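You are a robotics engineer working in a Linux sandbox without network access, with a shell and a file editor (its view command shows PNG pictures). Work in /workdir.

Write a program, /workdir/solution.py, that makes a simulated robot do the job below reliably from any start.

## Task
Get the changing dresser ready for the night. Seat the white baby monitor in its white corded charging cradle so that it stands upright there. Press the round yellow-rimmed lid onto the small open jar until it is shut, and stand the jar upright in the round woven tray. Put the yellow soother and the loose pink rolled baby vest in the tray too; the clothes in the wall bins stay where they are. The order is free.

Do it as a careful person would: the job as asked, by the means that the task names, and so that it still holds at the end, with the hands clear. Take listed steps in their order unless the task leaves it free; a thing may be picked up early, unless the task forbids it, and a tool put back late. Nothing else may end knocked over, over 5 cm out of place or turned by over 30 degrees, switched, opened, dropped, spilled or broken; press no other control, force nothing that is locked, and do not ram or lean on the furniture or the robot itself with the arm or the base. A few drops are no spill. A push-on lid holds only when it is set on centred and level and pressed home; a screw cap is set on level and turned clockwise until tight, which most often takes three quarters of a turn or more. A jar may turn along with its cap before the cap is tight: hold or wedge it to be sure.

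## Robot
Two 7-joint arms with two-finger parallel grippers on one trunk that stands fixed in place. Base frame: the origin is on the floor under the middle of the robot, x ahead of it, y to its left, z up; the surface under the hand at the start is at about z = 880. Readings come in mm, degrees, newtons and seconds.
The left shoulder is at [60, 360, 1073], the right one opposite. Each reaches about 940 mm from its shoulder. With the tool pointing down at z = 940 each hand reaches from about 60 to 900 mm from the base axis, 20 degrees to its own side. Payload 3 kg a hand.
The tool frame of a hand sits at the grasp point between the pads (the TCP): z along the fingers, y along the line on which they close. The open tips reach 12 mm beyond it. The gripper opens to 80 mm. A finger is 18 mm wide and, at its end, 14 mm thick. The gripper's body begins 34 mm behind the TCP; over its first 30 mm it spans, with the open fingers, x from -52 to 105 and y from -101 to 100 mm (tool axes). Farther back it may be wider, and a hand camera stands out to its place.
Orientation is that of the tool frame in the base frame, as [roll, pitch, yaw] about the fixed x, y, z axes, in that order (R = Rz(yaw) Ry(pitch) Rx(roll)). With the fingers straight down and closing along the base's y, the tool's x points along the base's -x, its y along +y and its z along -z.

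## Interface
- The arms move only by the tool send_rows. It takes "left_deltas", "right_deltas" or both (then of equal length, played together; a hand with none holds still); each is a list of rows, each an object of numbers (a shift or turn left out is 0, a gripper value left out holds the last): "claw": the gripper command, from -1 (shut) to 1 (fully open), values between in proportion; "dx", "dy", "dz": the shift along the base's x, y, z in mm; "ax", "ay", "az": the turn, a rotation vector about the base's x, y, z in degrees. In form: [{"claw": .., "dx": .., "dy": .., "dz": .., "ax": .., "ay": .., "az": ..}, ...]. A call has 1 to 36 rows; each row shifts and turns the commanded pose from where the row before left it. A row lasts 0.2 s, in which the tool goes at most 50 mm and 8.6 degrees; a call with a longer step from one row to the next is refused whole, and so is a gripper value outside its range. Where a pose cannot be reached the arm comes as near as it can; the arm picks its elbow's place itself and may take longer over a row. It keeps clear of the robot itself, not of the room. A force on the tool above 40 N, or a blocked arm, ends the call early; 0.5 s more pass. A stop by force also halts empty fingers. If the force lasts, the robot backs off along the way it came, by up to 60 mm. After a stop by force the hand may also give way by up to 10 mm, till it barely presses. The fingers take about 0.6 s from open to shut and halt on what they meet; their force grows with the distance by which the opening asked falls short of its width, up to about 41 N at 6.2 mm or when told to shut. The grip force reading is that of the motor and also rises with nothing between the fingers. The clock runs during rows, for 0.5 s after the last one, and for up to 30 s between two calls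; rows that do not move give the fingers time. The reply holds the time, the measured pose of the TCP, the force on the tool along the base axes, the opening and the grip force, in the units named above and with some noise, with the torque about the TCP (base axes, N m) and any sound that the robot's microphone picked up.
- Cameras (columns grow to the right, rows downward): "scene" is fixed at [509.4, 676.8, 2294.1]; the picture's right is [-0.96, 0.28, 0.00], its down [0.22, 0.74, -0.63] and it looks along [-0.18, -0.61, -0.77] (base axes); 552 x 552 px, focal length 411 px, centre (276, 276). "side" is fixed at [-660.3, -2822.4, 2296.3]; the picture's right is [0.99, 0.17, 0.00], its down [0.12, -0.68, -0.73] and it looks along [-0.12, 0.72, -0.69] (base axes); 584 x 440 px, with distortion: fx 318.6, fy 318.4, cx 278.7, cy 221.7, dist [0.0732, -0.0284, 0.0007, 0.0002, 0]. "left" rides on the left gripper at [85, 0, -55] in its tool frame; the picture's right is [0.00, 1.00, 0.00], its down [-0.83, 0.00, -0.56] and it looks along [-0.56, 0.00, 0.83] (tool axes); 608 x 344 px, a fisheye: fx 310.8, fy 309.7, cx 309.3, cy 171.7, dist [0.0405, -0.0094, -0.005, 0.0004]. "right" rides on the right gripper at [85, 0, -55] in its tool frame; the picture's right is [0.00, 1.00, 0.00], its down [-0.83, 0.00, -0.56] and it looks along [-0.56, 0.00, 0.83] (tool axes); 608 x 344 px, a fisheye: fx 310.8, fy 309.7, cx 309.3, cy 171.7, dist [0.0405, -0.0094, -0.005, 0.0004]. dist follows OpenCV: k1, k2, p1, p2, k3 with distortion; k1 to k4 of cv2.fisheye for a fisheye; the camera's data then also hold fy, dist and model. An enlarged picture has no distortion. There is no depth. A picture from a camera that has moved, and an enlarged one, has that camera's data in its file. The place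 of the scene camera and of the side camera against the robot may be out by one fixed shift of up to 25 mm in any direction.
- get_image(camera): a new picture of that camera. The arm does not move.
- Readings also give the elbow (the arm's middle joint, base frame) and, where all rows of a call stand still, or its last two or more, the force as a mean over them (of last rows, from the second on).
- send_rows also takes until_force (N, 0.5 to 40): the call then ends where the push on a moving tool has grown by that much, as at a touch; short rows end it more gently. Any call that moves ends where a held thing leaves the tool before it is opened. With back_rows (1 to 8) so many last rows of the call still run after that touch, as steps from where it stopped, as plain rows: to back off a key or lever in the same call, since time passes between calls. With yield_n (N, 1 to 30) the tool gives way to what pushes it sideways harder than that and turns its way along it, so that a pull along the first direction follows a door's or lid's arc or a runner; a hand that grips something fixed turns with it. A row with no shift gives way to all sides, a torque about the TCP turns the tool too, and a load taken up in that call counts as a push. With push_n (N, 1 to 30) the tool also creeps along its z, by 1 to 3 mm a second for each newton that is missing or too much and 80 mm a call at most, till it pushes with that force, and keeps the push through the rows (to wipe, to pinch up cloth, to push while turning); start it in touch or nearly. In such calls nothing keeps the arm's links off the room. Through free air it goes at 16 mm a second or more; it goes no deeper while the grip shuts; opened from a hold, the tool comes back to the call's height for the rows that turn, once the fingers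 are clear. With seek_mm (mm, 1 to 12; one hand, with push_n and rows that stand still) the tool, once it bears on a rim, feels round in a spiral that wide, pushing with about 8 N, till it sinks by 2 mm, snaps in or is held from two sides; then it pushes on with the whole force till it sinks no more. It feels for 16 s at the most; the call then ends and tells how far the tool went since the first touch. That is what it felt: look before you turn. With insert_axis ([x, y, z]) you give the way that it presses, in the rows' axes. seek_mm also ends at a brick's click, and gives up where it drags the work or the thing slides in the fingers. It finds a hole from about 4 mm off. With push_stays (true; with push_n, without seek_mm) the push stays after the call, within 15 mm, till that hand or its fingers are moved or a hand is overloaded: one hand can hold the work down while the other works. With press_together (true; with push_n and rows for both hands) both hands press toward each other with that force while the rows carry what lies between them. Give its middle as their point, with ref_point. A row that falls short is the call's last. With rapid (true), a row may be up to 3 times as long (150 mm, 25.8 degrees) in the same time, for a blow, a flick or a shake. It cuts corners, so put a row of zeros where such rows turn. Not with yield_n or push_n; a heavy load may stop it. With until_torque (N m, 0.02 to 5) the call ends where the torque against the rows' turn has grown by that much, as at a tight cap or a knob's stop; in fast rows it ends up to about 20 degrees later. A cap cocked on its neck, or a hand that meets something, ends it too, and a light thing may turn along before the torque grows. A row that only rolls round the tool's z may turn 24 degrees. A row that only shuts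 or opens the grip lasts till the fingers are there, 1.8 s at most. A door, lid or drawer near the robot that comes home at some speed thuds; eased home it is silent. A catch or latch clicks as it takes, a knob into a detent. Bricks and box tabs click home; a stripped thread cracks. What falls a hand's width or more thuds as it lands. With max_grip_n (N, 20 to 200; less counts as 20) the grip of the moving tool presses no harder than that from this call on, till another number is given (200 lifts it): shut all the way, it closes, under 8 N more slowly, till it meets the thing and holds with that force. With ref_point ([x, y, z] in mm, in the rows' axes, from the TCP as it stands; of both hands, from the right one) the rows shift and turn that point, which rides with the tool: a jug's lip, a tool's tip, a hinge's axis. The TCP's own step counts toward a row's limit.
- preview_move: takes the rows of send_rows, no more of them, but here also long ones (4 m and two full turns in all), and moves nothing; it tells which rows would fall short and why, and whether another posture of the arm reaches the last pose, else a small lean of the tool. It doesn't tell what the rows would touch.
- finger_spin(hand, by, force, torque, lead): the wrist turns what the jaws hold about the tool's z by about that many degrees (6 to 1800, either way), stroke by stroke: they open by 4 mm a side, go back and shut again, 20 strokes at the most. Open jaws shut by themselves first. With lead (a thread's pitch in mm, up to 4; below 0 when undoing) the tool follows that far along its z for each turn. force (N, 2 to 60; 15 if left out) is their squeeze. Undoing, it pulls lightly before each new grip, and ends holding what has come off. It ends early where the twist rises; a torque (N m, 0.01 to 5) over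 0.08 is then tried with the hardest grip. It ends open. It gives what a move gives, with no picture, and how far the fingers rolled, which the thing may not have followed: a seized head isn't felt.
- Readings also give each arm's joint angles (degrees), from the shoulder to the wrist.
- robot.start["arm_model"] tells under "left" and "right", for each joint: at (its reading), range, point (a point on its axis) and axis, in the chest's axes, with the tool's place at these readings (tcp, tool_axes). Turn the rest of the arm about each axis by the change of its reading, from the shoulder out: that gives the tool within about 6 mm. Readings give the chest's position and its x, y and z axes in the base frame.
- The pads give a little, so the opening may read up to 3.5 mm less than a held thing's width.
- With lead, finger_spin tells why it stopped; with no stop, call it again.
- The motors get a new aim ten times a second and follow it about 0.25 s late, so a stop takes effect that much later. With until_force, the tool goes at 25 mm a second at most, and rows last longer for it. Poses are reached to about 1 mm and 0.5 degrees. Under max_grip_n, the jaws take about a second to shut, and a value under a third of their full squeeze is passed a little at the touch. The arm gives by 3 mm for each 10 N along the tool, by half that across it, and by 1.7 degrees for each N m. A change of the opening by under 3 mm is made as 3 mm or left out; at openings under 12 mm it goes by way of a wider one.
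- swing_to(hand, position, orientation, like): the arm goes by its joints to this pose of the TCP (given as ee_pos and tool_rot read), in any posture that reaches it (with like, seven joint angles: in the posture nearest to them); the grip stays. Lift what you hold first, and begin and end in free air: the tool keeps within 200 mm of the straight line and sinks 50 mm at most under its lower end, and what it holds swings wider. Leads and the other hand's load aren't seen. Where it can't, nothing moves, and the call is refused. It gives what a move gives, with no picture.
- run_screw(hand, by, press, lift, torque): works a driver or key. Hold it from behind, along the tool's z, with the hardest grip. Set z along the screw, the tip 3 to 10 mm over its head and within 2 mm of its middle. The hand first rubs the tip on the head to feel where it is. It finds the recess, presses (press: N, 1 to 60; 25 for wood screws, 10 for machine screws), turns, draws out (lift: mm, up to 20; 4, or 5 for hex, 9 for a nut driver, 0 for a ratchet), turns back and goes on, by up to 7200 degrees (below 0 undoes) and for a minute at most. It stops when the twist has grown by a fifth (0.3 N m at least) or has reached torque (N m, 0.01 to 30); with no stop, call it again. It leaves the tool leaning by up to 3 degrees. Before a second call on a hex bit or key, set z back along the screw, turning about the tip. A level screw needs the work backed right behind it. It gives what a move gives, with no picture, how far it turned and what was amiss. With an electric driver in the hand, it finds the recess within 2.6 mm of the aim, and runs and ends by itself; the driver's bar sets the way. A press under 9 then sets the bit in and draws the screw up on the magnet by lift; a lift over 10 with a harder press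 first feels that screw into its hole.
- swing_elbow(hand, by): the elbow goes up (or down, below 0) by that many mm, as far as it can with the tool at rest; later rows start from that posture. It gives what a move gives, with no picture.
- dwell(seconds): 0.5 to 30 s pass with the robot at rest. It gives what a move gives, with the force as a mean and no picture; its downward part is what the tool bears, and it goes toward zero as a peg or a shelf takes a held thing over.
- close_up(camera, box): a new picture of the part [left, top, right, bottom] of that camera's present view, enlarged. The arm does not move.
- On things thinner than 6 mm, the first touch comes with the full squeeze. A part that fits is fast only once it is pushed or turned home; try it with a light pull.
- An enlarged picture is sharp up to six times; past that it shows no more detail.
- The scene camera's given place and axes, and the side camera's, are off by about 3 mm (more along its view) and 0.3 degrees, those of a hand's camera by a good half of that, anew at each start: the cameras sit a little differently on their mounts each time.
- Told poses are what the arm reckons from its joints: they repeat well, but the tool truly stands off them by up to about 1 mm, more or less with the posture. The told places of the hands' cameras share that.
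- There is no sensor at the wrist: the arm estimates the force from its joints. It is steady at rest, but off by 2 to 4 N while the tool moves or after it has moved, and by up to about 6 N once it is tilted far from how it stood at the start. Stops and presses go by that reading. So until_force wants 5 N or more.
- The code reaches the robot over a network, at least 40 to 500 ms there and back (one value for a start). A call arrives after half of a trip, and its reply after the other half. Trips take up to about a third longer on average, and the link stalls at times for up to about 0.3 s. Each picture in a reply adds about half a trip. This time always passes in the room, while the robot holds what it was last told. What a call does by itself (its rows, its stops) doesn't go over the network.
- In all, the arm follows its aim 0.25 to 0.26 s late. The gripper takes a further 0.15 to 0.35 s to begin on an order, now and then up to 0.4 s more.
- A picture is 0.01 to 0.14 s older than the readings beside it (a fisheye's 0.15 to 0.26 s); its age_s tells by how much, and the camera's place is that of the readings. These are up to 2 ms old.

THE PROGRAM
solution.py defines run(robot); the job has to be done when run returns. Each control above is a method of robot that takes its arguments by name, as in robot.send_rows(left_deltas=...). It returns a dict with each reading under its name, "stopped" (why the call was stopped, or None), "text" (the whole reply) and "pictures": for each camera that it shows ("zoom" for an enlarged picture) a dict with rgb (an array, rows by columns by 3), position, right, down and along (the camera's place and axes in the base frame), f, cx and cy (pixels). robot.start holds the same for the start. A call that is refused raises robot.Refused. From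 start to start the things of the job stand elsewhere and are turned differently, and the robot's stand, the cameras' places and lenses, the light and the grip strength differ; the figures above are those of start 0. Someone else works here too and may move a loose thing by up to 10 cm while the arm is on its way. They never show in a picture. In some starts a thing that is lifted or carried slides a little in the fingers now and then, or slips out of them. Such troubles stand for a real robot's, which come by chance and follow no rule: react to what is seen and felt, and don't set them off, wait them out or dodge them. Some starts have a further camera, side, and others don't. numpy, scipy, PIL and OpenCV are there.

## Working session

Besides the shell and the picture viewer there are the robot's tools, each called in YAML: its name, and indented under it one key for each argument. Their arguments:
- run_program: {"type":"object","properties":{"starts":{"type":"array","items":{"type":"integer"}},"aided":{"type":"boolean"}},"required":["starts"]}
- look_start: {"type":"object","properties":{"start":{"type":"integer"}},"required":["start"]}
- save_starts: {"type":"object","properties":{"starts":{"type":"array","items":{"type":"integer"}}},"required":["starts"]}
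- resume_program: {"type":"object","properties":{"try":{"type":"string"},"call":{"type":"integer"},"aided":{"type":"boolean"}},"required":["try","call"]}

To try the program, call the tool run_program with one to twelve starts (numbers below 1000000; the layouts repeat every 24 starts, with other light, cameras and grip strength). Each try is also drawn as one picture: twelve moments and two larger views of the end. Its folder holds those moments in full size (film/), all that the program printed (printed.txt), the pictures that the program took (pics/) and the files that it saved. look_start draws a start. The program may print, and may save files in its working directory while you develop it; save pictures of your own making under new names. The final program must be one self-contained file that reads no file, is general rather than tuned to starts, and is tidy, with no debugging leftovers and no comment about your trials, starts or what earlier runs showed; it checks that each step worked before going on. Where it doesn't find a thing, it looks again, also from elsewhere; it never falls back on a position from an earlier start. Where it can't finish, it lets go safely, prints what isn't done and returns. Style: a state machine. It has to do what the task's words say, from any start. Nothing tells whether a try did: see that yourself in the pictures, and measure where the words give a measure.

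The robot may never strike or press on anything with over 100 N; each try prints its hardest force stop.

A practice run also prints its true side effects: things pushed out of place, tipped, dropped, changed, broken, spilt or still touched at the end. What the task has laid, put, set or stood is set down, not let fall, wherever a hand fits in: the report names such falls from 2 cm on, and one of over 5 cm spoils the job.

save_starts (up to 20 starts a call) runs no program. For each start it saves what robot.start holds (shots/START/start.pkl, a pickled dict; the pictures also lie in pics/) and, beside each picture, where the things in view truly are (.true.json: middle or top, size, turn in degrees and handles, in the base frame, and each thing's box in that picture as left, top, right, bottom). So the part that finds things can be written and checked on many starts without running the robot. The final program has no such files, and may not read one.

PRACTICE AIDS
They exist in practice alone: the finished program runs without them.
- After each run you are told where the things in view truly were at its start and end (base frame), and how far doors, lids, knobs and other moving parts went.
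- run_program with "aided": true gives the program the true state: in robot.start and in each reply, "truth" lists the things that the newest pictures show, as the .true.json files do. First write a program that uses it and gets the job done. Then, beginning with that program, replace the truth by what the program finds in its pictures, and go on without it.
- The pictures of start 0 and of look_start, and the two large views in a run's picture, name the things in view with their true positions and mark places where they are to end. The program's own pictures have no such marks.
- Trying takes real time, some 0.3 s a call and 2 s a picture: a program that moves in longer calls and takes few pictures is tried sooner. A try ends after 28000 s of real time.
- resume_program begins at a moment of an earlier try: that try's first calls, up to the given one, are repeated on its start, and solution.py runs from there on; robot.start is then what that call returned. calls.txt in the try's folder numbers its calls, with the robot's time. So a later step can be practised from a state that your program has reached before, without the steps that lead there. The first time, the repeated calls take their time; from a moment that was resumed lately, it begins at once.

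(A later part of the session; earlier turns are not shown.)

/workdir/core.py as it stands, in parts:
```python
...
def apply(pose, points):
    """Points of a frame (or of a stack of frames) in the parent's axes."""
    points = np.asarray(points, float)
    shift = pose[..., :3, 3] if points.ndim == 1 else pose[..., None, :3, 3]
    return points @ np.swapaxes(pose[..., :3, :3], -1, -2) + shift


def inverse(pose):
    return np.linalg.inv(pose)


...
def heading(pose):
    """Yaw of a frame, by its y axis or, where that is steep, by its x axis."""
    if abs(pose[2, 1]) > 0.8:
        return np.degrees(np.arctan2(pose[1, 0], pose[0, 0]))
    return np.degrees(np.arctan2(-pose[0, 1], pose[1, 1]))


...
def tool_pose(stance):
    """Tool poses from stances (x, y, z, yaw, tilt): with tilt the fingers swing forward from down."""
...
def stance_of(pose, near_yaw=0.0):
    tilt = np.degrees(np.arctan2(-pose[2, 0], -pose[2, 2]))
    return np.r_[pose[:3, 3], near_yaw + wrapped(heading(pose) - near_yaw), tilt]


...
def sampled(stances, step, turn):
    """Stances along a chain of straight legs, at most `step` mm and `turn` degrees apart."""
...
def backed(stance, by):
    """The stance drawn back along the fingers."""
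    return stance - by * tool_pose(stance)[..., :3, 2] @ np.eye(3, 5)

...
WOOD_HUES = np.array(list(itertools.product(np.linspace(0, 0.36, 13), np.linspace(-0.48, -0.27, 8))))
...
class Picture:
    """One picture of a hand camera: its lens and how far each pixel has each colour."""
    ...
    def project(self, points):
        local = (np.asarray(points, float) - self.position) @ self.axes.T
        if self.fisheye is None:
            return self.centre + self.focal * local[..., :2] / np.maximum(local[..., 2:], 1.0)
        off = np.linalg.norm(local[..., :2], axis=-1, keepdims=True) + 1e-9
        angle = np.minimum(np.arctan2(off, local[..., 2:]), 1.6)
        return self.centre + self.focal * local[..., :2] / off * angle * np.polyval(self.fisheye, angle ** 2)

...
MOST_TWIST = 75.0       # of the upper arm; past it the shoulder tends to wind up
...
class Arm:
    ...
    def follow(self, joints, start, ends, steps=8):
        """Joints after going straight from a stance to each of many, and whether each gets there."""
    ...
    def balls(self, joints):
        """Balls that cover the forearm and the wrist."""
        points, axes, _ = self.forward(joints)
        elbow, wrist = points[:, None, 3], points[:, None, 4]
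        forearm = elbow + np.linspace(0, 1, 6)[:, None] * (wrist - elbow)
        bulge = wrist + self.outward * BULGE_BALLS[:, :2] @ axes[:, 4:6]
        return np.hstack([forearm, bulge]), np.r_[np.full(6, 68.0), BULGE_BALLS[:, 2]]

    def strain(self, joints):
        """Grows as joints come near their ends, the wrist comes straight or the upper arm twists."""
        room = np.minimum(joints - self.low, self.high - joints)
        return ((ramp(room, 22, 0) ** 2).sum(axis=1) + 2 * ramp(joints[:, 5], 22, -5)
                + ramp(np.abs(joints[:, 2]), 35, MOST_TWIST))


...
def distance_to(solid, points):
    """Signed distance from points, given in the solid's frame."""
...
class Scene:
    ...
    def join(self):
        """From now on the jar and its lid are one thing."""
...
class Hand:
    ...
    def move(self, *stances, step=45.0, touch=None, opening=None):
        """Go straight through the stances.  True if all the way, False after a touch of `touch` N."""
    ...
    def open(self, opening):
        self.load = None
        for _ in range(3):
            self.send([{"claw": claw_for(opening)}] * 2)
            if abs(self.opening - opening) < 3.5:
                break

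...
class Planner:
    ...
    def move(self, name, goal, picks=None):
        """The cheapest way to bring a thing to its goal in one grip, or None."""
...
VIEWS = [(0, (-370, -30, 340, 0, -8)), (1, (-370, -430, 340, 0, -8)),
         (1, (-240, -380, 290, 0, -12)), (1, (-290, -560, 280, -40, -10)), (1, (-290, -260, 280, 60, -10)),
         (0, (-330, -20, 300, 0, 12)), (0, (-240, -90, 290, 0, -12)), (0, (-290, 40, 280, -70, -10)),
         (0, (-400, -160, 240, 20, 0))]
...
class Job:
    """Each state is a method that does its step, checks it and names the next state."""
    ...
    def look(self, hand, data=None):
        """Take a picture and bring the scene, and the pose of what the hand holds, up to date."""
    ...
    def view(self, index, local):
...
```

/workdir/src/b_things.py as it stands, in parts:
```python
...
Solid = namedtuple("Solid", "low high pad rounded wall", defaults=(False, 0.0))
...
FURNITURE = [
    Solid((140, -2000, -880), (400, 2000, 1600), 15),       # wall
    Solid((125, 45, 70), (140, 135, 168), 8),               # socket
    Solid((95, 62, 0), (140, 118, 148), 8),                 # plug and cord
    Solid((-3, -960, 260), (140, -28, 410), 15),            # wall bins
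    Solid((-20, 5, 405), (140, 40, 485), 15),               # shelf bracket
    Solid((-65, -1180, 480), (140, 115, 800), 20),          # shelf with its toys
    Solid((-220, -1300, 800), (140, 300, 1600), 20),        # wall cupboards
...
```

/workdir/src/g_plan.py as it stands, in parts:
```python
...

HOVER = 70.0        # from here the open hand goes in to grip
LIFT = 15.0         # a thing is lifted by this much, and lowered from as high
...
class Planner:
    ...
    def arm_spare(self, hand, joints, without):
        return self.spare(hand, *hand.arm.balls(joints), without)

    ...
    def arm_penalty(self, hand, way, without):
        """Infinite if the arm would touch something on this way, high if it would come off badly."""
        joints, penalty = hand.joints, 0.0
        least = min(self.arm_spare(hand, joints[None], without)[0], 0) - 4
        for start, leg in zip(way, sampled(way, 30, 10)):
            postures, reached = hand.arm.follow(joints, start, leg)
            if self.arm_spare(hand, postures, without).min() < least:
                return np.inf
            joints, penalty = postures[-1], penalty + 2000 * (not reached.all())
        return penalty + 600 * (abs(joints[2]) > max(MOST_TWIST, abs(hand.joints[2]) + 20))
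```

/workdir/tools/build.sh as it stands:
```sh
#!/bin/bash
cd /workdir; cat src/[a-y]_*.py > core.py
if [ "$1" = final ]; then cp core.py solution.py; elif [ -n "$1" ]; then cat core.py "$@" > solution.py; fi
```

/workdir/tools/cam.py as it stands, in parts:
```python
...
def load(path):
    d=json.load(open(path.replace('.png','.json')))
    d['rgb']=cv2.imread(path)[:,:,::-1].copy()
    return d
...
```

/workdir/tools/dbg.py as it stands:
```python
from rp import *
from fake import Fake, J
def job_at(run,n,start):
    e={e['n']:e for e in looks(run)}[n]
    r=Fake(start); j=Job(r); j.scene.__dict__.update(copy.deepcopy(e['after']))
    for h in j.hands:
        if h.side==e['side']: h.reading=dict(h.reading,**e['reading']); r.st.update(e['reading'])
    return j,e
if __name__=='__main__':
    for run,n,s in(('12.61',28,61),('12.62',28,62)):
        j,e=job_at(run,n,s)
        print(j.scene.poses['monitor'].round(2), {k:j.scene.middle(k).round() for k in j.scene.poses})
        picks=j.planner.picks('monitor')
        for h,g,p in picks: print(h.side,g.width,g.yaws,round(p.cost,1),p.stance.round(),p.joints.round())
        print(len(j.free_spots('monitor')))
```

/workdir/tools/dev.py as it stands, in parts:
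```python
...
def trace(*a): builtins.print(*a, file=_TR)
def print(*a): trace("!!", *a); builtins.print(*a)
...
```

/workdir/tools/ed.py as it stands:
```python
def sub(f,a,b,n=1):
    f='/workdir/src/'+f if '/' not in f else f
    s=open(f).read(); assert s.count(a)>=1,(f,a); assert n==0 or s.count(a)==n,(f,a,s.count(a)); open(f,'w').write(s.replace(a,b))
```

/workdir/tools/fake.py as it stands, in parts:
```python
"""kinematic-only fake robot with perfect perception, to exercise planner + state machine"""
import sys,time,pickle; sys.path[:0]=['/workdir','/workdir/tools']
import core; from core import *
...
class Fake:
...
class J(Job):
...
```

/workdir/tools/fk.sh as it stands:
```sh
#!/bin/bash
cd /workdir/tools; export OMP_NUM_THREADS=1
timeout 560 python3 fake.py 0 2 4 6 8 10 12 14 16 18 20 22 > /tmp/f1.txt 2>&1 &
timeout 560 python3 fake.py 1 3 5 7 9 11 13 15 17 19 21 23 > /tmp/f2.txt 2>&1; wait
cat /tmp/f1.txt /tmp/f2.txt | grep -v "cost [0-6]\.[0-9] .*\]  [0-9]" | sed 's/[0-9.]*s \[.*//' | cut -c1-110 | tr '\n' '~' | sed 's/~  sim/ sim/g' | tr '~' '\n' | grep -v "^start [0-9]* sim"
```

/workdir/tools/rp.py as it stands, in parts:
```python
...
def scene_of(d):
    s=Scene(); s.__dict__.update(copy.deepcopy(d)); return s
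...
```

```bash
cd /workdir && cat > /tmp/e9.py <<'EOF'
import sys; sys.path.insert(0,'/workdir/tools')
from ed import sub
sub('b_things.py','''    Solid((-65, -1180, 480), (140, 115, 800), 20),          # shelf with its toys''','''    Solid((-65, -1180, 480), (140, 115, 800), 10),          # shelf with its toys''')
sub('g_plan.py','HOVER = 70.0 ','HOVER = 60.0 ')
sub('g_plan.py','''        joints, penalty = hand.joints, 0.0
        least = min(self.arm_spare(hand, joints[None], without)[0], 0) - 4
        for start, leg in zip(way, sampled(way, 30, 10)):
            postures, reached = hand.arm.follow(joints, start, leg)
            if self.arm_spare(hand, postures, without).min() < least:
                return np.inf
            joints, penalty = postures[-1], penalty + 2000 * (not reached.all())
        return penalty + 600 * (abs(joints[2]) > max(MOST_TWIST, abs(hand.joints[2]) + 20))''','''        joints, penalty = hand.joints, 0.0
        spares = self.arm_spare(hand, joints[None], without)
        for start, leg in zip(way, sampled(way, 30, 10)):
            postures, reached = hand.arm.follow(joints, start, leg)
            spares = np.r_[spares, self.arm_spare(hand, postures, without)]
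            if spares.min() < min(spares[0], 0) - 4:
                return np.inf
            joints, penalty = postures[-1], penalty + 2000 * (not reached.all())
        penalty += 60 * (min(20, spares[0], spares[-1]) - min(20, spares.min()))
        return penalty + 600 * (abs(joints[2]) > max(MOST_TWIST, abs(hand.joints[2]) + 20))''')
EOF
python3 /tmp/e9.py && tools/build.sh && cat > /tmp/c.py <<'EOF'
import sys,re; sys.path.insert(0,'/workdir/tools')
from dbg import *
np.set_printoptions(precision=0,suppress=True,linewidth=200)
for d in sorted(glob.glob('/workdir/runs/02[013]_start*')+glob.glob('/workdir/runs/014_start*')):
    try: L=pickle.load(open(d+'/log.pkl','rb'))
    except Exception: continue
    s=int(d.split('start')[1]); R=scene_of(L[-1]['after']).room
    if R is None: continue
    j=Job(Fake(s)); out=[]
    for l in open(d+'/trace.txt'):
        m=re.match(r'\s+#(\d+) t\d+ \w+ ([lr]) .* J\[([^\]]*)\]',l)
        if m:
            h=j.hands[m[2]=='r']; B,r=h.arm.balls(np.array([list(map(float,m[3].split()))])); Lc=apply(inverse(R),B)[0]
            ds=np.array([distance_to(f,Lc)-r for f in FURNITURE]); i=np.unravel_index(ds.argmin(),ds.shape)
            out.append((round(ds.min()),m[2],int(m[1]),int(i[0]),int(i[1])))
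    print(d[-12:],sorted(o for o in out if o[1]=='l')[:2],sorted(o for o in out if o[1]=='r')[:2])
EOF
OMP_NUM_THREADS=1 timeout 300 python3 /tmp/c.py
```

```text
014_start100 [(-7, 'l', 34, 4, 6), (1, 'l', 30, 4, 6)] [(109, 'r', 88, 3, 5), (110, 'r', 92, 3, 5)]
014_start101 [(-8, 'l', 224, 4, 6), (-3, 'l', 220, 4, 6)] [(13, 'r', 60, 3, 6), (13, 'r', 61, 3, 6)]
014_start102 [(116, 'l', 27, 3, 5), (116, 'l', 28, 3, 5)] [(120, 'r', 102, 3, 5), (120, 'r', 104, 3, 5)]
014_start103 [(7, 'l', 34, 4, 6), (16, 'l', 30, 4, 6)] [(97, 'r', 129, 3, 5), (99, 'r', 131, 3, 5)]
014_start104 [(-21, 'l', 28, 4, 6), (-12, 'l', 24, 4, 6)] [(87, 'r', 187, 3, 5), (88, 'r', 181, 3, 5)]
014_start105 [(-6, 'l', 32, 4, 6), (4, 'l', 28, 4, 6)] [(85, 'r', 125, 3, 5), (86, 'r', 127, 3, 5)]
/014_start74 [(-5, 'l', 240, 4, 6), (4, 'l', 236, 4, 6)] [(85, 'r', 167, 3, 5), (85, 'r', 169, 3, 5)]
/014_start78 [(120, 'l', 26, 3, 5), (120, 'l', 27, 3, 5)] [(115, 'r', 190, 3, 5), (116, 'r', 182, 3, 5)]
/014_start80 [(-14, 'l', 32, 4, 6), (-12, 'l', 39, 4, 6)] [(92, 'r', 67, 3, 5), (96, 'r', 70, 3, 5)]
/014_start81 [(-11, 'l', 83, 4, 6), (-4, 'l', 79, 4, 6)] [(79, 'r', 139, 3, 5), (84, 'r', 141, 3, 5)]
/014_start84 [(-9, 'l', 187, 4, 6), (0, 'l', 183, 4, 6)] [(77, 'r', 117, 3, 5), (79, 'r', 75, 3, 5)]
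/014_start90 [(156, 'l', 165, 9, 0), (164, 'l', 156, 9, 2)] [(63, 'r', 266, 3, 6), (63, 'r', 268, 3, 6)]
020_start204 [(-10, 'l', 169, 4, 6), (-1, 'l', 165, 4, 6)] [(93, 'r', 57, 3, 5), (93, 'r', 60, 3, 5)]
020_start217 [(-23, 'l', 197, 4, 6), (-9, 'l', 193, 4, 6)] [(33, 'r', 59, 3, 6), (33, 'r', 60, 3, 6)]
020_start219 [(-15, 'l', 30, 4, 6), (-10, 'l', 26, 4, 6)] [(86, 'r', 84, 3, 5), (94, 'r', 87, 3, 5)]
020_start222 [(129, 'l', 26, 4, 5), (131, 'l', 29, 3, 5)] [(125, 'r', 228, 3, 5), (126, 'r', 230, 3, 5)]
020_start239 [(-7, 'l', 111, 4, 6), (-1, 'l', 107, 4, 6)] [(83, 'r', 67, 3, 5), (85, 'r', 32, 3, 5)]
020_start246 [(120, 'l', 25, 4, 5), (120, 'l', 28, 4, 5)] [(116, 'r', 111, 3, 5), (119, 'r', 105, 3, 5)]
020_start252 [(-6, 'l', 174, 4, 6), (3, 'l', 170, 4, 6)] [(78, 'r', 101, 3, 5), (82, 'r', 97, 3, 5)]
020_start260 [(-13, 'l', 28, 4, 6), (-5, 'l', 24, 4, 6)] [(73, 'r', 87, 3, 5), (73, 'r', 88, 3, 5)]
/020_start32 [(-14, 'l', 32, 4, 6), (-14, 'l', 39, 4, 6)] [(78, 'r', 64, 3, 5), (96, 'r', 67, 3, 5)]
/020_start57 [(-14, 'l', 44, 4, 6), (-8, 'l', 40, 4, 6)] [(91, 'r', 142, 3, 5), (93, 'r', 144, 3, 5)]
/020_start81 [(-22, 'l', 44, 4, 6), (-12, 'l', 40, 4, 6)] [(72, 'r', 103, 3, 5), (75, 'r', 105, 3, 5)]
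/020_start90 [(-24, 'l', 34, 4, 6), (-14, 'l', 30, 4, 6)] [(76, 'r', 121, 3, 6), (90, 'r', 124, 3, 6)]
021_start222 [(121, 'l', 45, 3, 5), (121, 'l', 46, 3, 5)] [(114, 'r', 121, 3, 5), (115, 'r', 132, 3, 5)]
021_start312 [(41, 'l', 51, 5, 6), (54, 'l', 47, 4, 6)] [(118, 'r', 109, 3, 5), (119, 'r', 113, 3, 5)]
021_start313 [(-16, 'l', 201, 4, 6), (-5, 'l', 197, 4, 6)] [(89, 'r', 61, 3, 5), (92, 'r', 58, 3, 5)]
021_start314 [(-11, 'l', 159, 4, 6), (-2, 'l', 155, 4, 6)] [(65, 'r', 61, 3, 5), (71, 'r', 63, 3, 5)]
021_start318 [(118, 'l', 44, 3, 5), (118, 'l', 45, 3, 5)] [(113, 'r', 115, 3, 5), (116, 'r', 141, 3, 5)]
021_start319 [(4, 'l', 106, 4, 6), (11, 'l', 58, 4, 6)] [(74, 'r', 167, 3, 5), (74, 'r', 168, 3, 5)]
021_start322 [(-18, 'l', 176, 4, 6), (-18, 'l', 182, 4, 6)] [(90, 'r', 65, 3, 6), (90, 'r', 66, 3, 6)]
021_start323 [(-13, 'l', 240, 4, 6), (-3, 'l', 236, 4, 6)] [(45, 'r', 30, 3, 6), (45, 'r', 31, 3, 6)]
021_start325 [(-11, 'l', 32, 4, 6), (1, 'l', 28, 4, 6)] [(90, 'r', 209, 3, 5), (92, 'r', 207, 3, 5)]
021_start327 [(-8, 'l', 122, 4, 6), (-8, 'l', 128, 4, 6)] [(101, 'r', 58, 3, 6), (103, 'r', 59, 3, 6)]
021_start328 [(-23, 'l', 107, 4, 6), (-15, 'l', 103, 4, 6)] [(89, 'r', 59, 3, 5), (94, 'r', 61, 3, 5)]
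021_start329 [(94, 'l', 78, 4, 6), (95, 'l', 71, 3, 6)] [(79, 'r', 160, 5, 5), (85, 'r', 149, 3, 5)]
s/023_start0 [(248, 'l', 4, 6, 5), (248, 'l', 35, 6, 5)] [(166, 'r', 81, 3, 5), (168, 'r', 85, 3, 5)]
s/023_start1 [(249, 'l', 4, 6, 5), (251, 'l', 7, 9, 5)] [(88, 'r', 49, 3, 5), (90, 'r', 47, 3, 5)]
/023_start12 [(208, 'l', 7, 9, 5), (247, 'l', 4, 6, 5)] [(45, 'r', 75, 3, 6), (45, 'r', 76, 3, 6)]
s/023_start2 [(225, 'l', 7, 9, 5), (244, 'l', 4, 6, 5)] [(98, 'r', 21, 3, 6), (98, 'r', 22, 3, 6)]
s/023_start3 [(244, 'l', 7, 9, 5), (247, 'l', 4, 6, 5)] [(75, 'r', 56, 3, 5), (75, 'r', 57, 3, 5)]
023_start318 [(122, 'l', 43, 3, 5), (122, 'l', 44, 3, 5)] [(110, 'r', 119, 3, 5), (111, 'r', 113, 3, 5)]
023_start319 [(-4, 'l', 58, 5, 6), (-4, 'l', 59, 5, 6)] [(80, 'r', 120, 3, 5), (80, 'r', 121, 3, 5)]
023_start323 [(12, 'l', 172, 4, 6), (17, 'l', 168, 4, 6)] [(73, 'r', 30, 3, 6), (73, 'r', 31, 3, 6)]
023_start325 [(-9, 'l', 32, 4, 6), (0, 'l', 28, 4, 6)] [(93, 'r', 121, 3, 5), (93, 'r', 122, 3, 5)]
s/023_start6 [(244, 'l', 4, 6, 5)] [(284, 'r', 2, 6, 5)]
s/023_start7 [(179, 'l', 7, 9, 5), (245, 'l', 4, 6, 5)] [(220, 'r', 21, 5, 6), (233, 'r', 22, 3, 5)]
s/023_start9 [(247, 'l', 4, 6, 5)] [(389, 'r', 2, 6, 6)]
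```

```bash
cd /workdir && tools/fk.sh | head -60; grep -c sim /tmp/f1.txt /tmp/f2.txt
```

```text
start 0
   UNREACHED left [ 799.  238. 1056.  -93.   30.] [[-34.  58.  66.  66. -22.  75. -76.]]
     SWING sim 172s calls 83 pics 58 cpu 7
start 2
     SWING sim 179s calls 85 pics 60 cpu 19
start 4
  monitor  right  cost 8.1 w66 [459 -15 977  42  45] -> [ 682  143 1005   -5   45]  
     SWING sim 180s calls 87 pics 61 cpu 12
start 8
CARRY: the monitor can't be brought to its place
   UNREACHED left [ 450.   -6. 1009.   20.   45.] [[-25.  -1.  78. 134. -60.  49. 115.]]
  jar      left   cost 1.8 w62 [310 336 910 -10 -15] -> [475  59 910 -10 -15] STAGE  sim 234s calls 120 pics 87 cpu 22
start 10
  monitor  right  cost 7.5 w66 [ 394 -161  977  -92   45] -> [ 648  229 1005    6   45]   sim 182s calls 90 pics 67 cpu 13
start 12
  monitor  left   cost 8.1 w66 [566  27 977  15  45] -> [ 717  171 1005    1   45]   sim 179s calls 87 pics 63 cpu 21
start 14
  monitor  right  cost 8.4 w66 [502 213 977 119  45] -> [ 656  247 1005    6   45]  
     SWING sim 181s calls 84 pics 57 cpu 12
start 16
CARRY: the monitor can't be brought to its place
     SWING
  jar      left   cost 1.8 w62 [703  75 910 -25  15] -> [409   7 910  -5  15] STAGE  sim 238s calls 112 pics 78 cpu 27
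start 18
CARRY: the monitor can't be brought to its place
  monitor  right  cost 9.3 w66 [512   2 977  21  45] -> [ 685  276 1005    6   45]   sim 210s calls 102 pics 73 cpu 24
start 20
  monitor  right  cost 9.4 w66 [543 224 977 -28  45] -> [ 664  216 1005    2   45]  
  jar      left   cost 1.7 w62 [313 310 910  -9 -15] -> [467 119 910  -9 -15] STAGE  sim 189s calls 90 pics 61 cpu 17
start 1
  monitor  left   cost 7.1 w66 [627 -64 977   7  45] -> [ 435  -32  977 -135   45] STAGE 
     SWING
  monitor  left   cost 8.7 w66 [435 -32 977  45  45] -> [ 687  221 1005    0   45]  
   UNREACHED left [ 398.  -61. 1093.   39.   41.] [[-39. -12.  98. 117. -30.  70. 110.]]
     SWING sim 234s calls 106 pics 76 cpu 30
start 3
  monitor  left   cost 8.9 w66 [483 251 977 -58  45] -> [ 679  181 1005   -2   45]  
     SWING sim 172s calls 82 pics 57 cpu 16
start 5
  monitor  right  cost 7.4 w66 [ 352 -145  977  -22   45] -> [ 757  163 1005   -5   45]  
     SWING sim 198s calls 94 pics 70 cpu 19
start 9
  monitor  left   cost 8.3 w66 [610 113 977  41  45] -> [ 703  295 1005    6   45]  
   UNREACHED left [ 578.   85. 1019.   41.   45.] [[ 24.   9.  14. 121. -58.  58. 116.]] sim 170s calls 81 pics 58 cpu 19
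start 11
  vest     right  cost 7.4 w48 [333 -72 904  -5  30] -> [ 693 -256  910   55   30]  
  jar      right  cost 3.2 w62 [644  39 910 211 -15] -> [363 -99 910  71 -15] STAGE 
  monitor  right  cost 2.7 w34 [513  19 976  61  22] -> [555 -31 976 -43  22] STAGE 
     SWING sim 233s calls 111 pics 79 cpu 20
start 13
  monitor  right  cost 8.1 w66 [487  46 977  44  45] -> [ 672  171 1005   -1   45]  
     SWING sim 178s calls 84 pics 58 cpu 17
start 15
  vest     right  cost 7.3 w48 [ 328 -318  904  -83   15] -> [ 597 -364  910  -43   15]  
   UNREACHED right [ 301. -358. 1051.  -55.   10.] [[-32. -79.  36. 171.  31.  78.  30.]]
  monitor  right  cost 7.4 w66 [346 290 977 154  45] -> [ 641  208 1005    3   45]  
     SWING sim 171s calls 81 pics 57 cpu 14
start 17
  jar      left   cost 1.8 w62 [862 315 910 -62  15] -> [513  31 910 -62  15] STAGE 
  monitor  right  cost 3.8 w34 [695  14 976 -42 -22] -> [503 -70 976  85 -22] STAGE 
/tmp/f1.txt:12
/tmp/f2.txt:12
```

```bash
cd /workdir && ls runs/025_start319/pics | tail -12; ls runs/024*/pics | tail; cat > /tmp/d.py <<'EOF'
import sys,json; sys.path.insert(0,'/workdir/tools')
from dbg import *
j,e=job_at('23.319',55,319); R=j.scene.room; ims=[]
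def box(im,p,s,k=1,c=(0,0,255)):
    C=np.array(list(itertools.product(*zip(s.low,s.high))),float)
    for a,b in itertools.combinations(C,2):
        if (a!=b).sum()==1:
            cv2.polylines(im,[(p.project(apply(R,np.linspace(a,b,20)))*k).round().astype(np.int32)],False,c,1,cv2.LINE_AA)
for f in sorted(glob.glob('/workdir/runs/025_start319/pics/*zoom*.png')):
    d=json.load(open(f[:-3]+'json')); d['rgb']=cv2.imread(f)[:,:,::-1]; p=Picture(d,WOOD_HUES); im=cv2.imread(f)
    box(im,p,FURNITURE[4]); print(f,im.shape,p.position)
    ims.append(cv2.resize(im,None,fx=560/im.shape[0],fy=560/im.shape[0])[:560])
cv2.imwrite('/workdir/view/a.jpg',np.hstack(ims))
EOF
OMP_NUM_THREADS=1 python3 /tmp/d.py
```

```text
076_scene.json
076_scene.png
077_zoom.json
077_zoom.png
078_side.json
078_side.png
079_zoom.json
079_zoom.png
082_right.json
082_right.png
083_zoom.json
083_zoom.png
078_scene.json
078_scene.png
/workdir/runs/025_start319/pics/077_zoom.png (552, 552, 3) [ 154.3  860.7 2267.2]
/workdir/runs/025_start319/pics/079_zoom.png (443, 584, 3) [ -396.8 -2971.7  2323.6]
/workdir/runs/025_start319/pics/083_zoom.png (608, 608, 3) [ 291.3 -348.5 1177.5]
```

View /workdir/view/a.jpg

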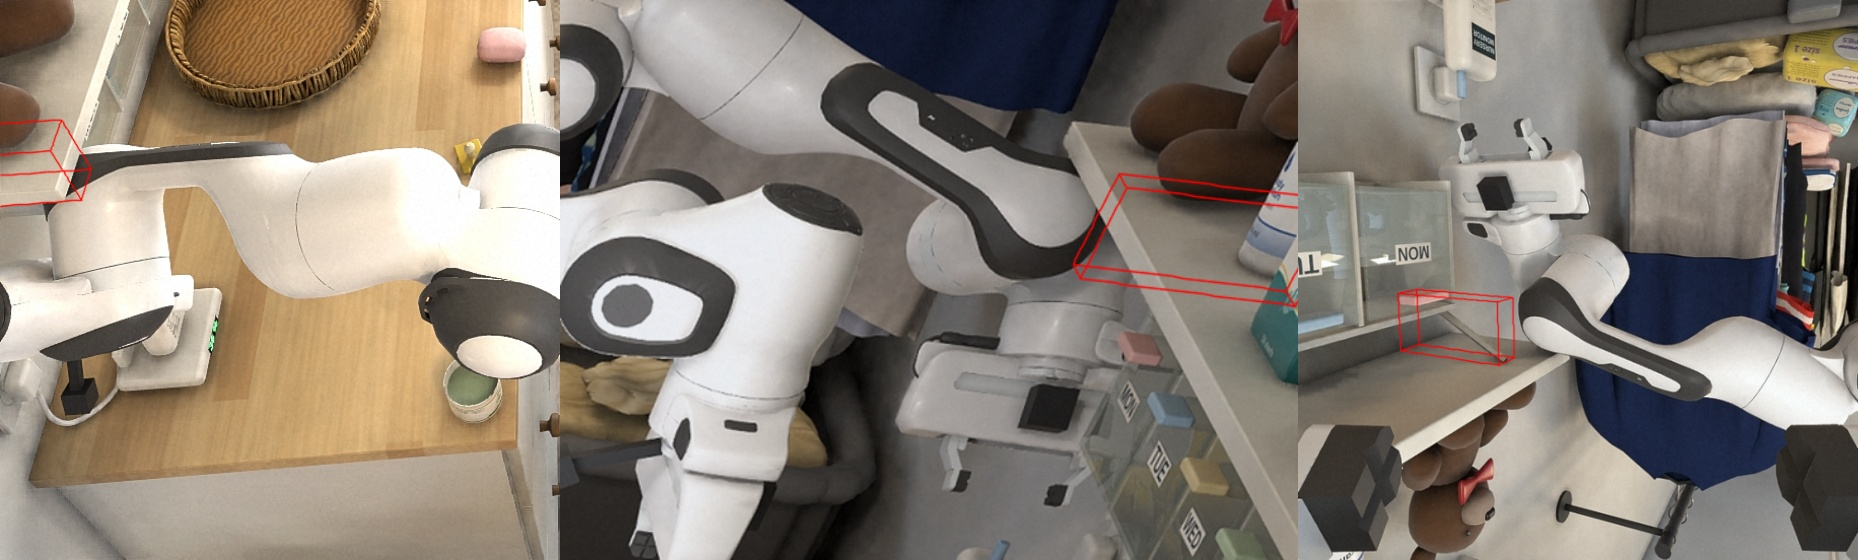

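```bash
cd /workdir && cat > /tmp/e10.py <<'EOF'
import sys; sys.path.insert(0,'/workdir/tools')
from ed import sub
sub('b_things.py','''    Solid((-20, 5, 405), (140, 40, 485), 15),               # shelf bracket
''','''    Solid((-20, 8, 458), (140, 36, 485), 8),                # shelf's slanting strut, in front
    Solid((20, 8, 405), (140, 36, 485), 8),                 # and behind
''')
EOF
python3 /tmp/e10.py && tools/build.sh && OMP_NUM_THREADS=1 timeout 300 python3 /tmp/c.py | cut -c1-62 | grep -v "(.*[0-9][0-9][0-9], 'l'"
```

```text
014_start100 [(12, 'l', 34, 4, 6), (23, 'l', 32, 3, 6)] [(109,
014_start101 [(8, 'l', 224, 4, 6), (18, 'l', 222, 3, 6)] [(13,
014_start103 [(20, 'l', 34, 6, 6), (36, 'l', 30, 3, 6)] [(97, 
014_start104 [(-4, 'l', 28, 4, 6), (6, 'l', 26, 3, 6)] [(87, '
014_start105 [(11, 'l', 32, 4, 6), (21, 'l', 30, 3, 6)] [(85, 
/014_start74 [(9, 'l', 240, 6, 6), (21, 'l', 238, 3, 6)] [(85,
/014_start80 [(3, 'l', 39, 4, 6), (5, 'l', 32, 3, 6)] [(92, 'r
/014_start81 [(8, 'l', 83, 4, 6), (14, 'l', 81, 3, 6)] [(79, '
/014_start84 [(10, 'l', 187, 4, 6), (15, 'l', 183, 3, 6)] [(77
020_start204 [(10, 'l', 169, 4, 6), (15, 'l', 168, 3, 6)] [(93
020_start217 [(1, 'l', 197, 4, 6), (9, 'l', 193, 3, 6)] [(33, 
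020_start219 [(5, 'l', 30, 4, 6), (13, 'l', 28, 3, 6)] [(86, '
020_start239 [(10, 'l', 111, 4, 6), (17, 'l', 107, 3, 6)] [(83
020_start252 [(7, 'l', 174, 6, 6), (17, 'l', 170, 3, 6)] [(78,
020_start260 [(4, 'l', 28, 4, 6), (11, 'l', 26, 3, 6)] [(73, '
/020_start32 [(3, 'l', 39, 4, 6), (7, 'l', 32, 3, 6)] [(78, 'r
/020_start57 [(0, 'l', 44, 4, 6), (7, 'l', 42, 3, 6)] [(91, 'r
/020_start81 [(2, 'l', 44, 4, 6), (3, 'l', 40, 3, 6)] [(72, 'r
/020_start90 [(-2, 'l', 34, 4, 6), (1, 'l', 30, 3, 6)] [(76, '
021_start312 [(41, 'l', 51, 6, 6), (75, 'l', 49, 3, 6)] [(118,
021_start313 [(3, 'l', 201, 4, 6), (15, 'l', 197, 3, 6)] [(89,
021_start314 [(6, 'l', 159, 4, 6), (21, 'l', 157, 3, 6)] [(65,
021_start319 [(16, 'l', 106, 6, 6), (29, 'l', 102, 3, 6)] [(74
021_start322 [(-1, 'l', 182, 4, 6), (9, 'l', 180, 3, 6)] [(90,
021_start323 [(4, 'l', 240, 4, 6), (15, 'l', 238, 3, 6)] [(45,
021_start325 [(6, 'l', 32, 4, 6), (19, 'l', 28, 3, 6)] [(90, '
021_start327 [(9, 'l', 128, 4, 6), (17, 'l', 126, 3, 6)] [(101
021_start328 [(-3, 'l', 107, 4, 6), (7, 'l', 105, 3, 6)] [(89,
021_start329 [(95, 'l', 71, 3, 6), (95, 'l', 73, 3, 6)] [(79, 
023_start319 [(-4, 'l', 58, 6, 6), (-4, 'l', 59, 6, 6)] [(80, 
023_start323 [(17, 'l', 172, 6, 6), (39, 'l', 170, 3, 6)] [(73
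023_start325 [(11, 'l', 32, 4, 6), (16, 'l', 30, 3, 6)] [(93, 
```

```bash
cd /workdir && cat > /tmp/e.py <<'EOF'
import sys,json; sys.path.insert(0,'/workdir/tools')
from dbg import *
np.set_printoptions(precision=0,suppress=True,linewidth=200)
for s in range(24):
    r=Fake(s); j=J(r); r.job=j; j.look(j.hands[0]); h=j.hands[0]; R=j.scene.room; out=f'{s:2d} {R[:2,3]} {heading(R):3.0f}'
    for tilt in (22,30,40,48):
        st=stance_of(R@tool_pose((0,8,124,-90,tilt))); res=[]
        for back in (0,60):
            Jn,ok=h.arm.follow(h.joints,h.stance,backed(st,back)[None]); B,rad=h.arm.balls(Jn); L=apply(inverse(R),B)[0]
            ds=np.array([(distance_to(f,L)-rad).min() for f in FURNITURE]); res.append(f'{ds.min():3.0f}/{ds.argmin()}{"" if ok[0] else "X"}')
            if not back: strain=h.arm.strain(Jn)[0]; J0=Jn[0]
        out+=f' | {tilt}: {" ".join(res)} s{strain:.1f} j6={J0[5]:.0f}'
    print(out)
EOF
OMP_NUM_THREADS=1 timeout 300 python3 /tmp/e.py; grep -h "MOVE monitor" runs/02[013]*/trace.txt | awk '{print $3,$6,$10,$11,$16,$17,$18}' | sort | uniq -c | awk '{print $2,$3,$5,$7,$8}' | sed 's/cpu.*//' | sort | uniq -c
```

```text
 0 [842. 197.]  -3 | 22:  43/3  34/6X s0.0 j6=80 | 30:  52/3  34/6 s0.0 j6=79 | 40:  68/5  42/6 s0.0 j6=79 | 48:  77/5  58/6 s0.0 j6=80
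 1 [687. 221.]  -0 | 22:  21/3  20/6 s0.0 j6=57 | 30:  21/3  14/4 s0.0 j6=60 | 40:  29/5  17/6 s0.0 j6=65 | 48:  36/5  16/6 s0.0 j6=72
 2 [703.  94.]  -6 | 22:  42/3  29/6 s0.0 j6=57 | 30:  43/3  26/6 s0.0 j6=57 | 40:  50/5  32/6 s0.0 j6=59 | 48:  53/5  34/6 s0.0 j6=63
 3 [679. 181.]  -2 | 22:  24/3  21/6 s0.0 j6=56 | 30:  23/3  16/4 s0.0 j6=59 | 40:  31/5  19/6 s0.0 j6=64 | 48:  37/5  16/6 s0.0 j6=71
 4 [682. 143.]  -5 | 22:  29/3  23/6 s0.0 j6=56 | 30:  29/3  21/4 s0.0 j6=58 | 40:  37/5  25/6 s0.0 j6=62 | 48:  42/5  22/6 s0.0 j6=67
 5 [757. 163.]  -5 | 22:  32/3  24/6 s0.0 j6=64 | 30:  36/3  24/6 s0.0 j6=65 | 40:  46/5  31/6 s0.0 j6=68 | 48:  52/5  40/6 s0.0 j6=72
 6 [690. 108.]  -4 | 22:  38/3  27/6 s0.0 j6=56 | 30:  38/3  24/6 s0.0 j6=57 | 40:  44/5  30/6 s0.0 j6=60 | 48:  47/5  27/6 s0.0 j6=65
 7 [667. 124.]  -2 | 22:  37/3  27/6 s0.0 j6=53 | 30:  35/3  24/6 s0.0 j6=54 | 40:  40/5  26/6 s0.0 j6=58 | 48:  43/5  21/6 s0.0 j6=63
 8 [657. 276.]   5 | 22:  18/3  20/6 s0.0 j6=55 | 30:  17/3  12/4 s0.0 j6=58 | 40:  25/5  11/6 s0.0 j6=64 | 48:  32/5   9/6 s0.0 j6=70
 9 [703. 295.]   6 | 22:  24/3  21/6 s0.0 j6=57 | 30:  24/3  16/4 s0.0 j6=59 | 40:  33/5  20/6 s0.0 j6=64 | 48:  39/5  19/6 s0.0 j6=69
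10 [648. 229.]   6 | 22:  28/3  24/6 s0.0 j6=51 | 30:  26/3  20/4 s0.0 j6=54 | 40:  30/5  16/6 s0.0 j6=59 | 48:  35/5  11/6 s0.0 j6=65
11 [702. 170.]   2 | 22:  36/3  27/6 s0.0 j6=55 | 30:  36/3  24/6 s0.0 j6=56 | 40:  41/5  28/6 s0.0 j6=60 | 48:  45/5  24/6 s0.0 j6=65
12 [717. 171.]   1 | 22:  35/3  26/6 s0.0 j6=57 | 30:  35/3  24/6 s0.0 j6=58 | 40:  42/5  30/6 s0.0 j6=62 | 48:  46/5  27/6 s0.0 j6=67
13 [672. 171.]  -1 | 22:  27/3  23/6 s0.0 j6=55 | 30:  26/3  19/4 s0.0 j6=57 | 40:  33/5  20/6 s0.0 j6=62 | 48:  38/5  17/6 s0.0 j6=68
14 [656. 247.]   6 | 22:  29/3  24/6 s0.0 j6=52 | 30:  27/3  20/4 s0.0 j6=54 | 40:  32/5  17/6 s0.0 j6=58 | 48:  37/5  13/6 s0.0 j6=64
15 [641. 208.]   3 | 22:  27/3  23/6 s0.0 j6=52 | 30:  24/3  18/4 s0.0 j6=54 | 40:  30/5  15/6 s0.0 j6=59 | 48:  35/5  11/6 s0.0 j6=66
16 [738. 240.]   6 | 22:  37/3  27/6 s0.0 j6=57 | 30:  39/3  25/6 s0.0 j6=58 | 40:  46/5  31/6 s0.0 j6=60 | 48:  50/5  31/6 s0.0 j6=64
17 [880. 197.]  -5 | 22:  65/3X  71/3X s0.1 j6=92 | 30:  72/3X  72/3X s0.1 j6=91 | 40:  98/3X  90/3X s0.0 j6=81 | 48: 111/6X  61/6X s0.0 j6=80
18 [685. 276.]   6 | 22:  21/3  21/6 s0.0 j6=56 | 30:  21/3  14/4 s0.0 j6=59 | 40:  28/5  16/6 s0.0 j6=64 | 48:  35/5  14/6 s0.0 j6=71
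19 [739. 204.]  -1 | 22:  32/3  24/6 s0.0 j6=60 | 30:  34/3  23/6 s0.0 j6=61 | 40:  44/5  30/6 s0.0 j6=64 | 48:  49/5  32/6 s0.0 j6=68
20 [664. 216.]   2 | 22:  25/3  22/6 s0.0 j6=54 | 30:  23/3  17/4 s0.0 j6=57 | 40:  29/5  16/6 s0.0 j6=62 | 48:  35/5  13/6 s0.0 j6=69
21 [659. 210.]   3 | 22:  26/3  23/6 s0.0 j6=53 | 30:  24/3  18/4 s0.0 j6=56 | 40:  30/5  16/6 s0.0 j6=61 | 48:  35/5  13/6 s0.0 j6=68
22 [674. 304.]   6 | 22:  13/3  16/4 s0.0 j6=58 | 30:  13/3   8/4 s0.0 j6=61 | 40:  21/5   9/6 s0.0 j6=68 | 48:  29/5  10/6 s0.1 j6=76
23 [657. 285.]   7 | 22:  19/3  21/6 s0.0 j6=54 | 30:  18/3  13/4 s0.0 j6=57 | 40:  24/5  11/6 s0.0 j6=64 | 48:  31/5   9/6 s0.1 j6=71
     27 left w34 30] 30] 
      6 left w66 45] 45] 
      2 left w66 45] 45] STAGE
      1 left w66 46] 45] 
      1 right w34 -22] -22] STAGE
      1 right w34 22] 22] STAGE
```

```bash
cd /workdir && cat > /tmp/d.py <<'EOF'
import sys,json; sys.path.insert(0,'/workdir/tools')
from dbg import *
j,e=job_at('23.319',55,319); R=j.scene.room; ims=[]
def box(im,p,s,k=1,c=(0,0,255)):
    C=np.array(list(itertools.product(*zip(s.low,s.high))),float)
    for a,b in itertools.combinations(C,2):
        if (a!=b).sum()==1:
            cv2.polylines(im,[((p.project(apply(R,np.linspace(a,b,20)))+.5)*k).round().astype(np.int32)],False,c,1,cv2.LINE_AA)
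for f,cr in zip(sorted(glob.glob('/workdir/runs/025_start319/pics/*zoom*.png'))[1:],[(330,130,584,443),(0,150,330,440)]):
    d=json.load(open(f[:-3]+'json')); d['rgb']=cv2.imread(f)[:,:,::-1]; p=Picture(d,WOOD_HUES); im=cv2.resize(cv2.imread(f),None,fx=3,fy=3,interpolation=cv2.INTER_CUBIC)
    box(im,p,FURNITURE[3],3); box(im,p,FURNITURE[4],3,(255,0,0)); box(im,p,FURNITURE[6],3,(0,255,0))
    im=im[cr[1]*3:cr[3]*3,cr[0]*3:cr[2]*3]
    ims.append(cv2.resize(im,None,fx=760/im.shape[0],fy=760/im.shape[0])[:760])
cv2.imwrite('/workdir/view/a.jpg',np.hstack(ims))
EOF
OMP_NUM_THREADS=1 python3 /tmp/d.py; grep -l "leant" -r runs/*/calls.txt runs/*/*.txt | head; head -5 runs/020_start90/calls.txt | cut -c1-200
```

```text
runs/024_start319/printed.txt
1 0.8 s preview_move
2 3.9 s send_rows
3 4.2 s preview_move
4 6.5 s send_rows
5 6.7 s get_image
```

View /workdir/view/a.jpg

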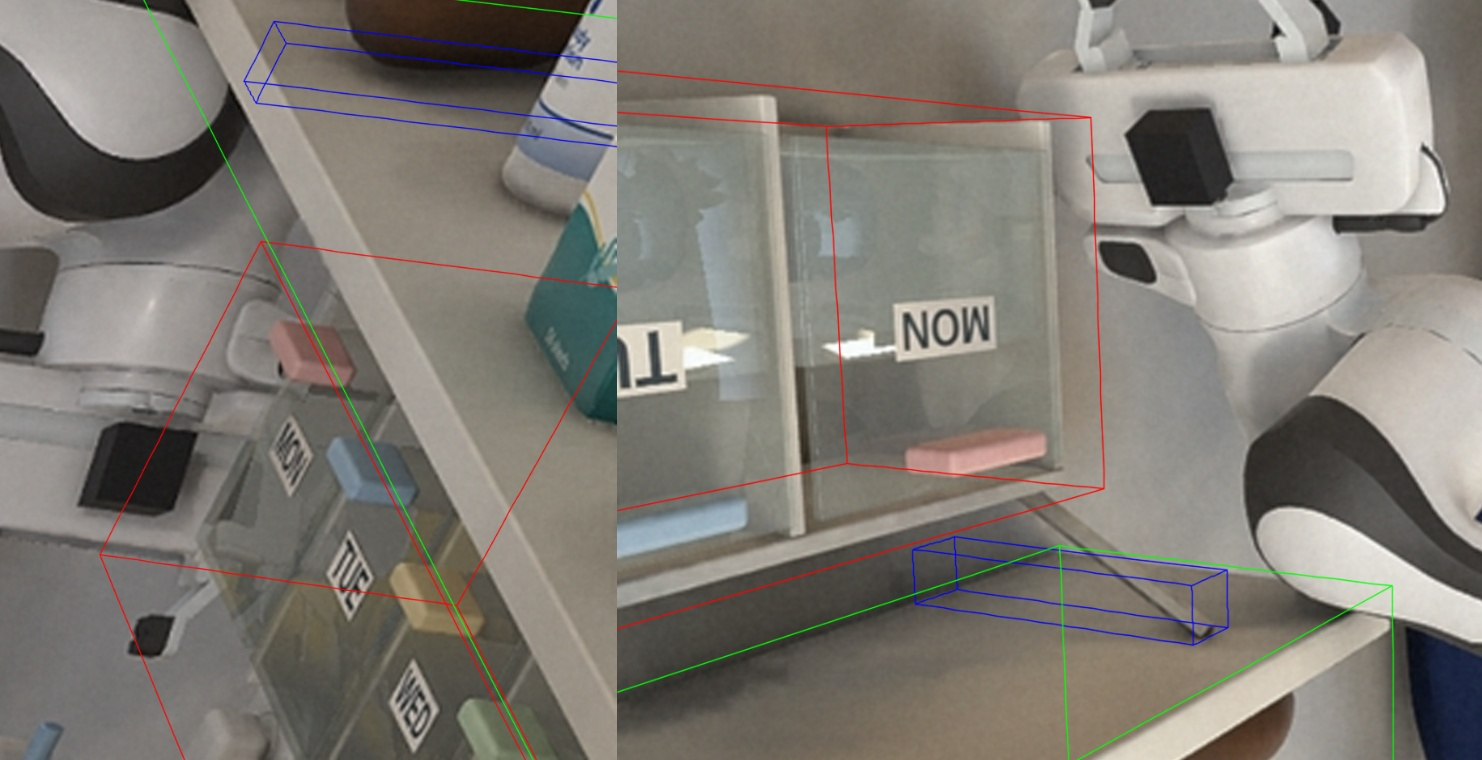

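```bash
cd /workdir && cat > /tmp/peek.py <<'EOF'

def run(robot):
    j = Job(robot); h = j.hands[0]
    t = [t for t in robot.start["truth"] if t["name"] == "monitor cradle"][0]; print(t)
    for hand in j.hands: j.look(hand, robot.start["pictures"].get(hand.side))
    j.view(*VIEWS[0]); R = j.scene.room; print(R.round(4).tolist())
    for s in [(-330, -70, 350, 0, 55), (-230, 170, 350, -50, 55)]:
        st = stance_of(R @ tool_pose(s)); h.move(st); robot.get_image(camera="left"); robot.close_up(camera="left", box=[180, 20, 440, 280])
    print(h.camera_error)
EOF
tools/build.sh /tmp/peek.py
```

```text
(no output)
```

run_program:
  starts: [319]
  aided: true

```text
start 319: the program crashed; ended at 0 s after 0 calls; force stops 0; side effects: none; picture: runs/026_start319/film.png
truly, at the start (base frame, mm): baby monitor middle [511.0, -67.0, 951.0], turned 49.0 degrees; monitor cradle seat top [667.0, 124.0, 908.0], turned -92.0 degrees; shaver charger middle [-1760.0, -2336.0, 875.0], turned 88.0 degrees; clay mask jar middle [302.0, 233.0, 905.0], turned -83.0 degrees; seagrass tray middle [601.0, -373.0, 904.0], turned 114.0 degrees; soother middle [311.0, -107.0, 895.0], turned -73.0 degrees; rolled baby vest middle [264.0, -284.0, 902.0], turned -95.0 degrees; week rack monday bin middle [708.0, 29.0, 1194.0], turned to -0.0 degrees (shut 0.0, open 48.0); week rack wednesday bin middle [699.0, -235.0, 1194.0], turned to -0.0 degrees (shut 0.0, open 48.0); rolled baby leggings middle [725.0, 1.0, 1178.0], turned -92.0 degrees; week rack thursday bin middle [695.0, -367.0, 1194.0], turned to -0.0 degrees (shut 0.0, open 48.0); rolled baby leggings middle [717.0, -263.0, 1178.0], turned -92.0 degrees; rolled baby vest middle [714.0, -340.0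, 1178.0], turned -92.0 degrees; rolled baby vest middle [718.0, -208.0, 1178.0], turned -92.0 degrees; rolled baby leggings middle [712.0, -395.0, 1178.0], turned -92.0 degrees; week rack tuesday bin middle [704.0, -103.0, 1194.0], turned to -0.0 degrees (shut 0.0, open 48.0)
truly, at the end (base frame, mm): baby monitor middle [511.0, -67.0, 951.0], turned 49.0 degrees; monitor cradle seat top [667.0, 124.0, 908.0], turned -92.0 degrees; shaver charger middle [-1760.0, -2336.0, 875.0], turned 88.0 degrees; clay mask jar middle [302.0, 233.0, 905.0], turned -83.0 degrees; seagrass tray middle [601.0, -373.0, 904.0], turned 114.0 degrees; soother middle [311.0, -107.0, 895.0], turned -73.0 degrees; rolled baby vest middle [264.0, -284.0, 902.0], turned -95.0 degrees; week rack monday bin middle [708.0, 29.0, 1194.0], turned to -0.0 degrees (shut 0.0, open 48.0); week rack wednesday bin middle [699.0, -235.0, 1194.0], turned to -0.0 degrees (shut 0.0, open 48.0); rolled baby leggings middle [725.0, 1.0, 1178.0], turned -92.0 degrees; week rack thursday bin middle [695.0, -367.0, 1194.0], turned to -0.0 degrees (shut 0.0, open 48.0); rolled baby leggings middle [717.0, -263.0, 1178.0], turned -92.0 degrees; rolled baby vest middle [714.0, -340.0, 1178.0], turned -92.0 degrees; rolled baby vest middle [718.0, -208.0, 1178.0], turned -92.0 degrees; rolled baby leggings middle [712.0, -395.0, 1178.0], turned -92.0 degrees; week rack tuesday bin middle [704.0, -103.0, 1194.0], turned to -0.0 degrees (shut 0.0, open 48.0)
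truly, parts that move: week rack monday bin turns from 0 (shut) to 48 (open) degrees: -0 at the start, -0 to -0 on the way, -0 at the end; week rack wednesday bin turns from 0 (shut) to 48 (open) degrees: -0 at the start, -0 to -0 on the way, -0 at the end; week rack thursday bin turns from 0 (shut) to 48 (open) degrees: -0 at the start, -0 to -0 on the way, -0 at the end; week rack tuesday bin turns from 0 (shut) to 48 (open) degrees: -0 at the start, -0 to -0 on the way, -0 at the end
Traceback (most recent call last):
  File "solution.py", line 1709, in run
    t = [t for t in robot.start["truth"] if t["name"] == "monitor cradle"][0]; print(t)
        ~~~~~~~~~~~~~~~~~~~~~~~~~~~~~~~~~~~~~~~~~~~~~~~~~~~~~~~~~~~~~~~~~~^^^
IndexError: list index out of range
```

```bash
cd /workdir && python3 - <<'EOF'
import json,glob
seen=set()
for f in sorted(glob.glob('shots/7/pics/*.true.json')):
    d=json.load(open(f)); d=d if isinstance(d,list) else d.get('things',d)
    for t in d:
        if ('monday' in t['name'] or 'cradle' in t['name'] or 'rack' == t['name'][-4:]) and t['name'] not in seen: seen.add(t['name']); print(t)
EOF
sed -i '/robot.start\["truth"\]/d' /tmp/peek.py; tools/build.sh /tmp/peek.py
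```

```text
{'name': 'monitor cradle seat', 'top': [667.0, 124.0, 908.0], 'size': [100.0, 64.0], 'yaw': -92.0}
{'name': 'week rack monday bin', 'centre': [708.0, 29.0, 1194.0], 'handles': [[660.0, 30.0, 1263.0]], 'moves': 'turns', 'axis': [-0.03, -1.0, 0.0], 'pivot': [679.0, 30.0, 1154.0], 'now': -0.0, 'shut_open': [0.0, 48.0], 'box': [145, 356, 279, 390]}
```

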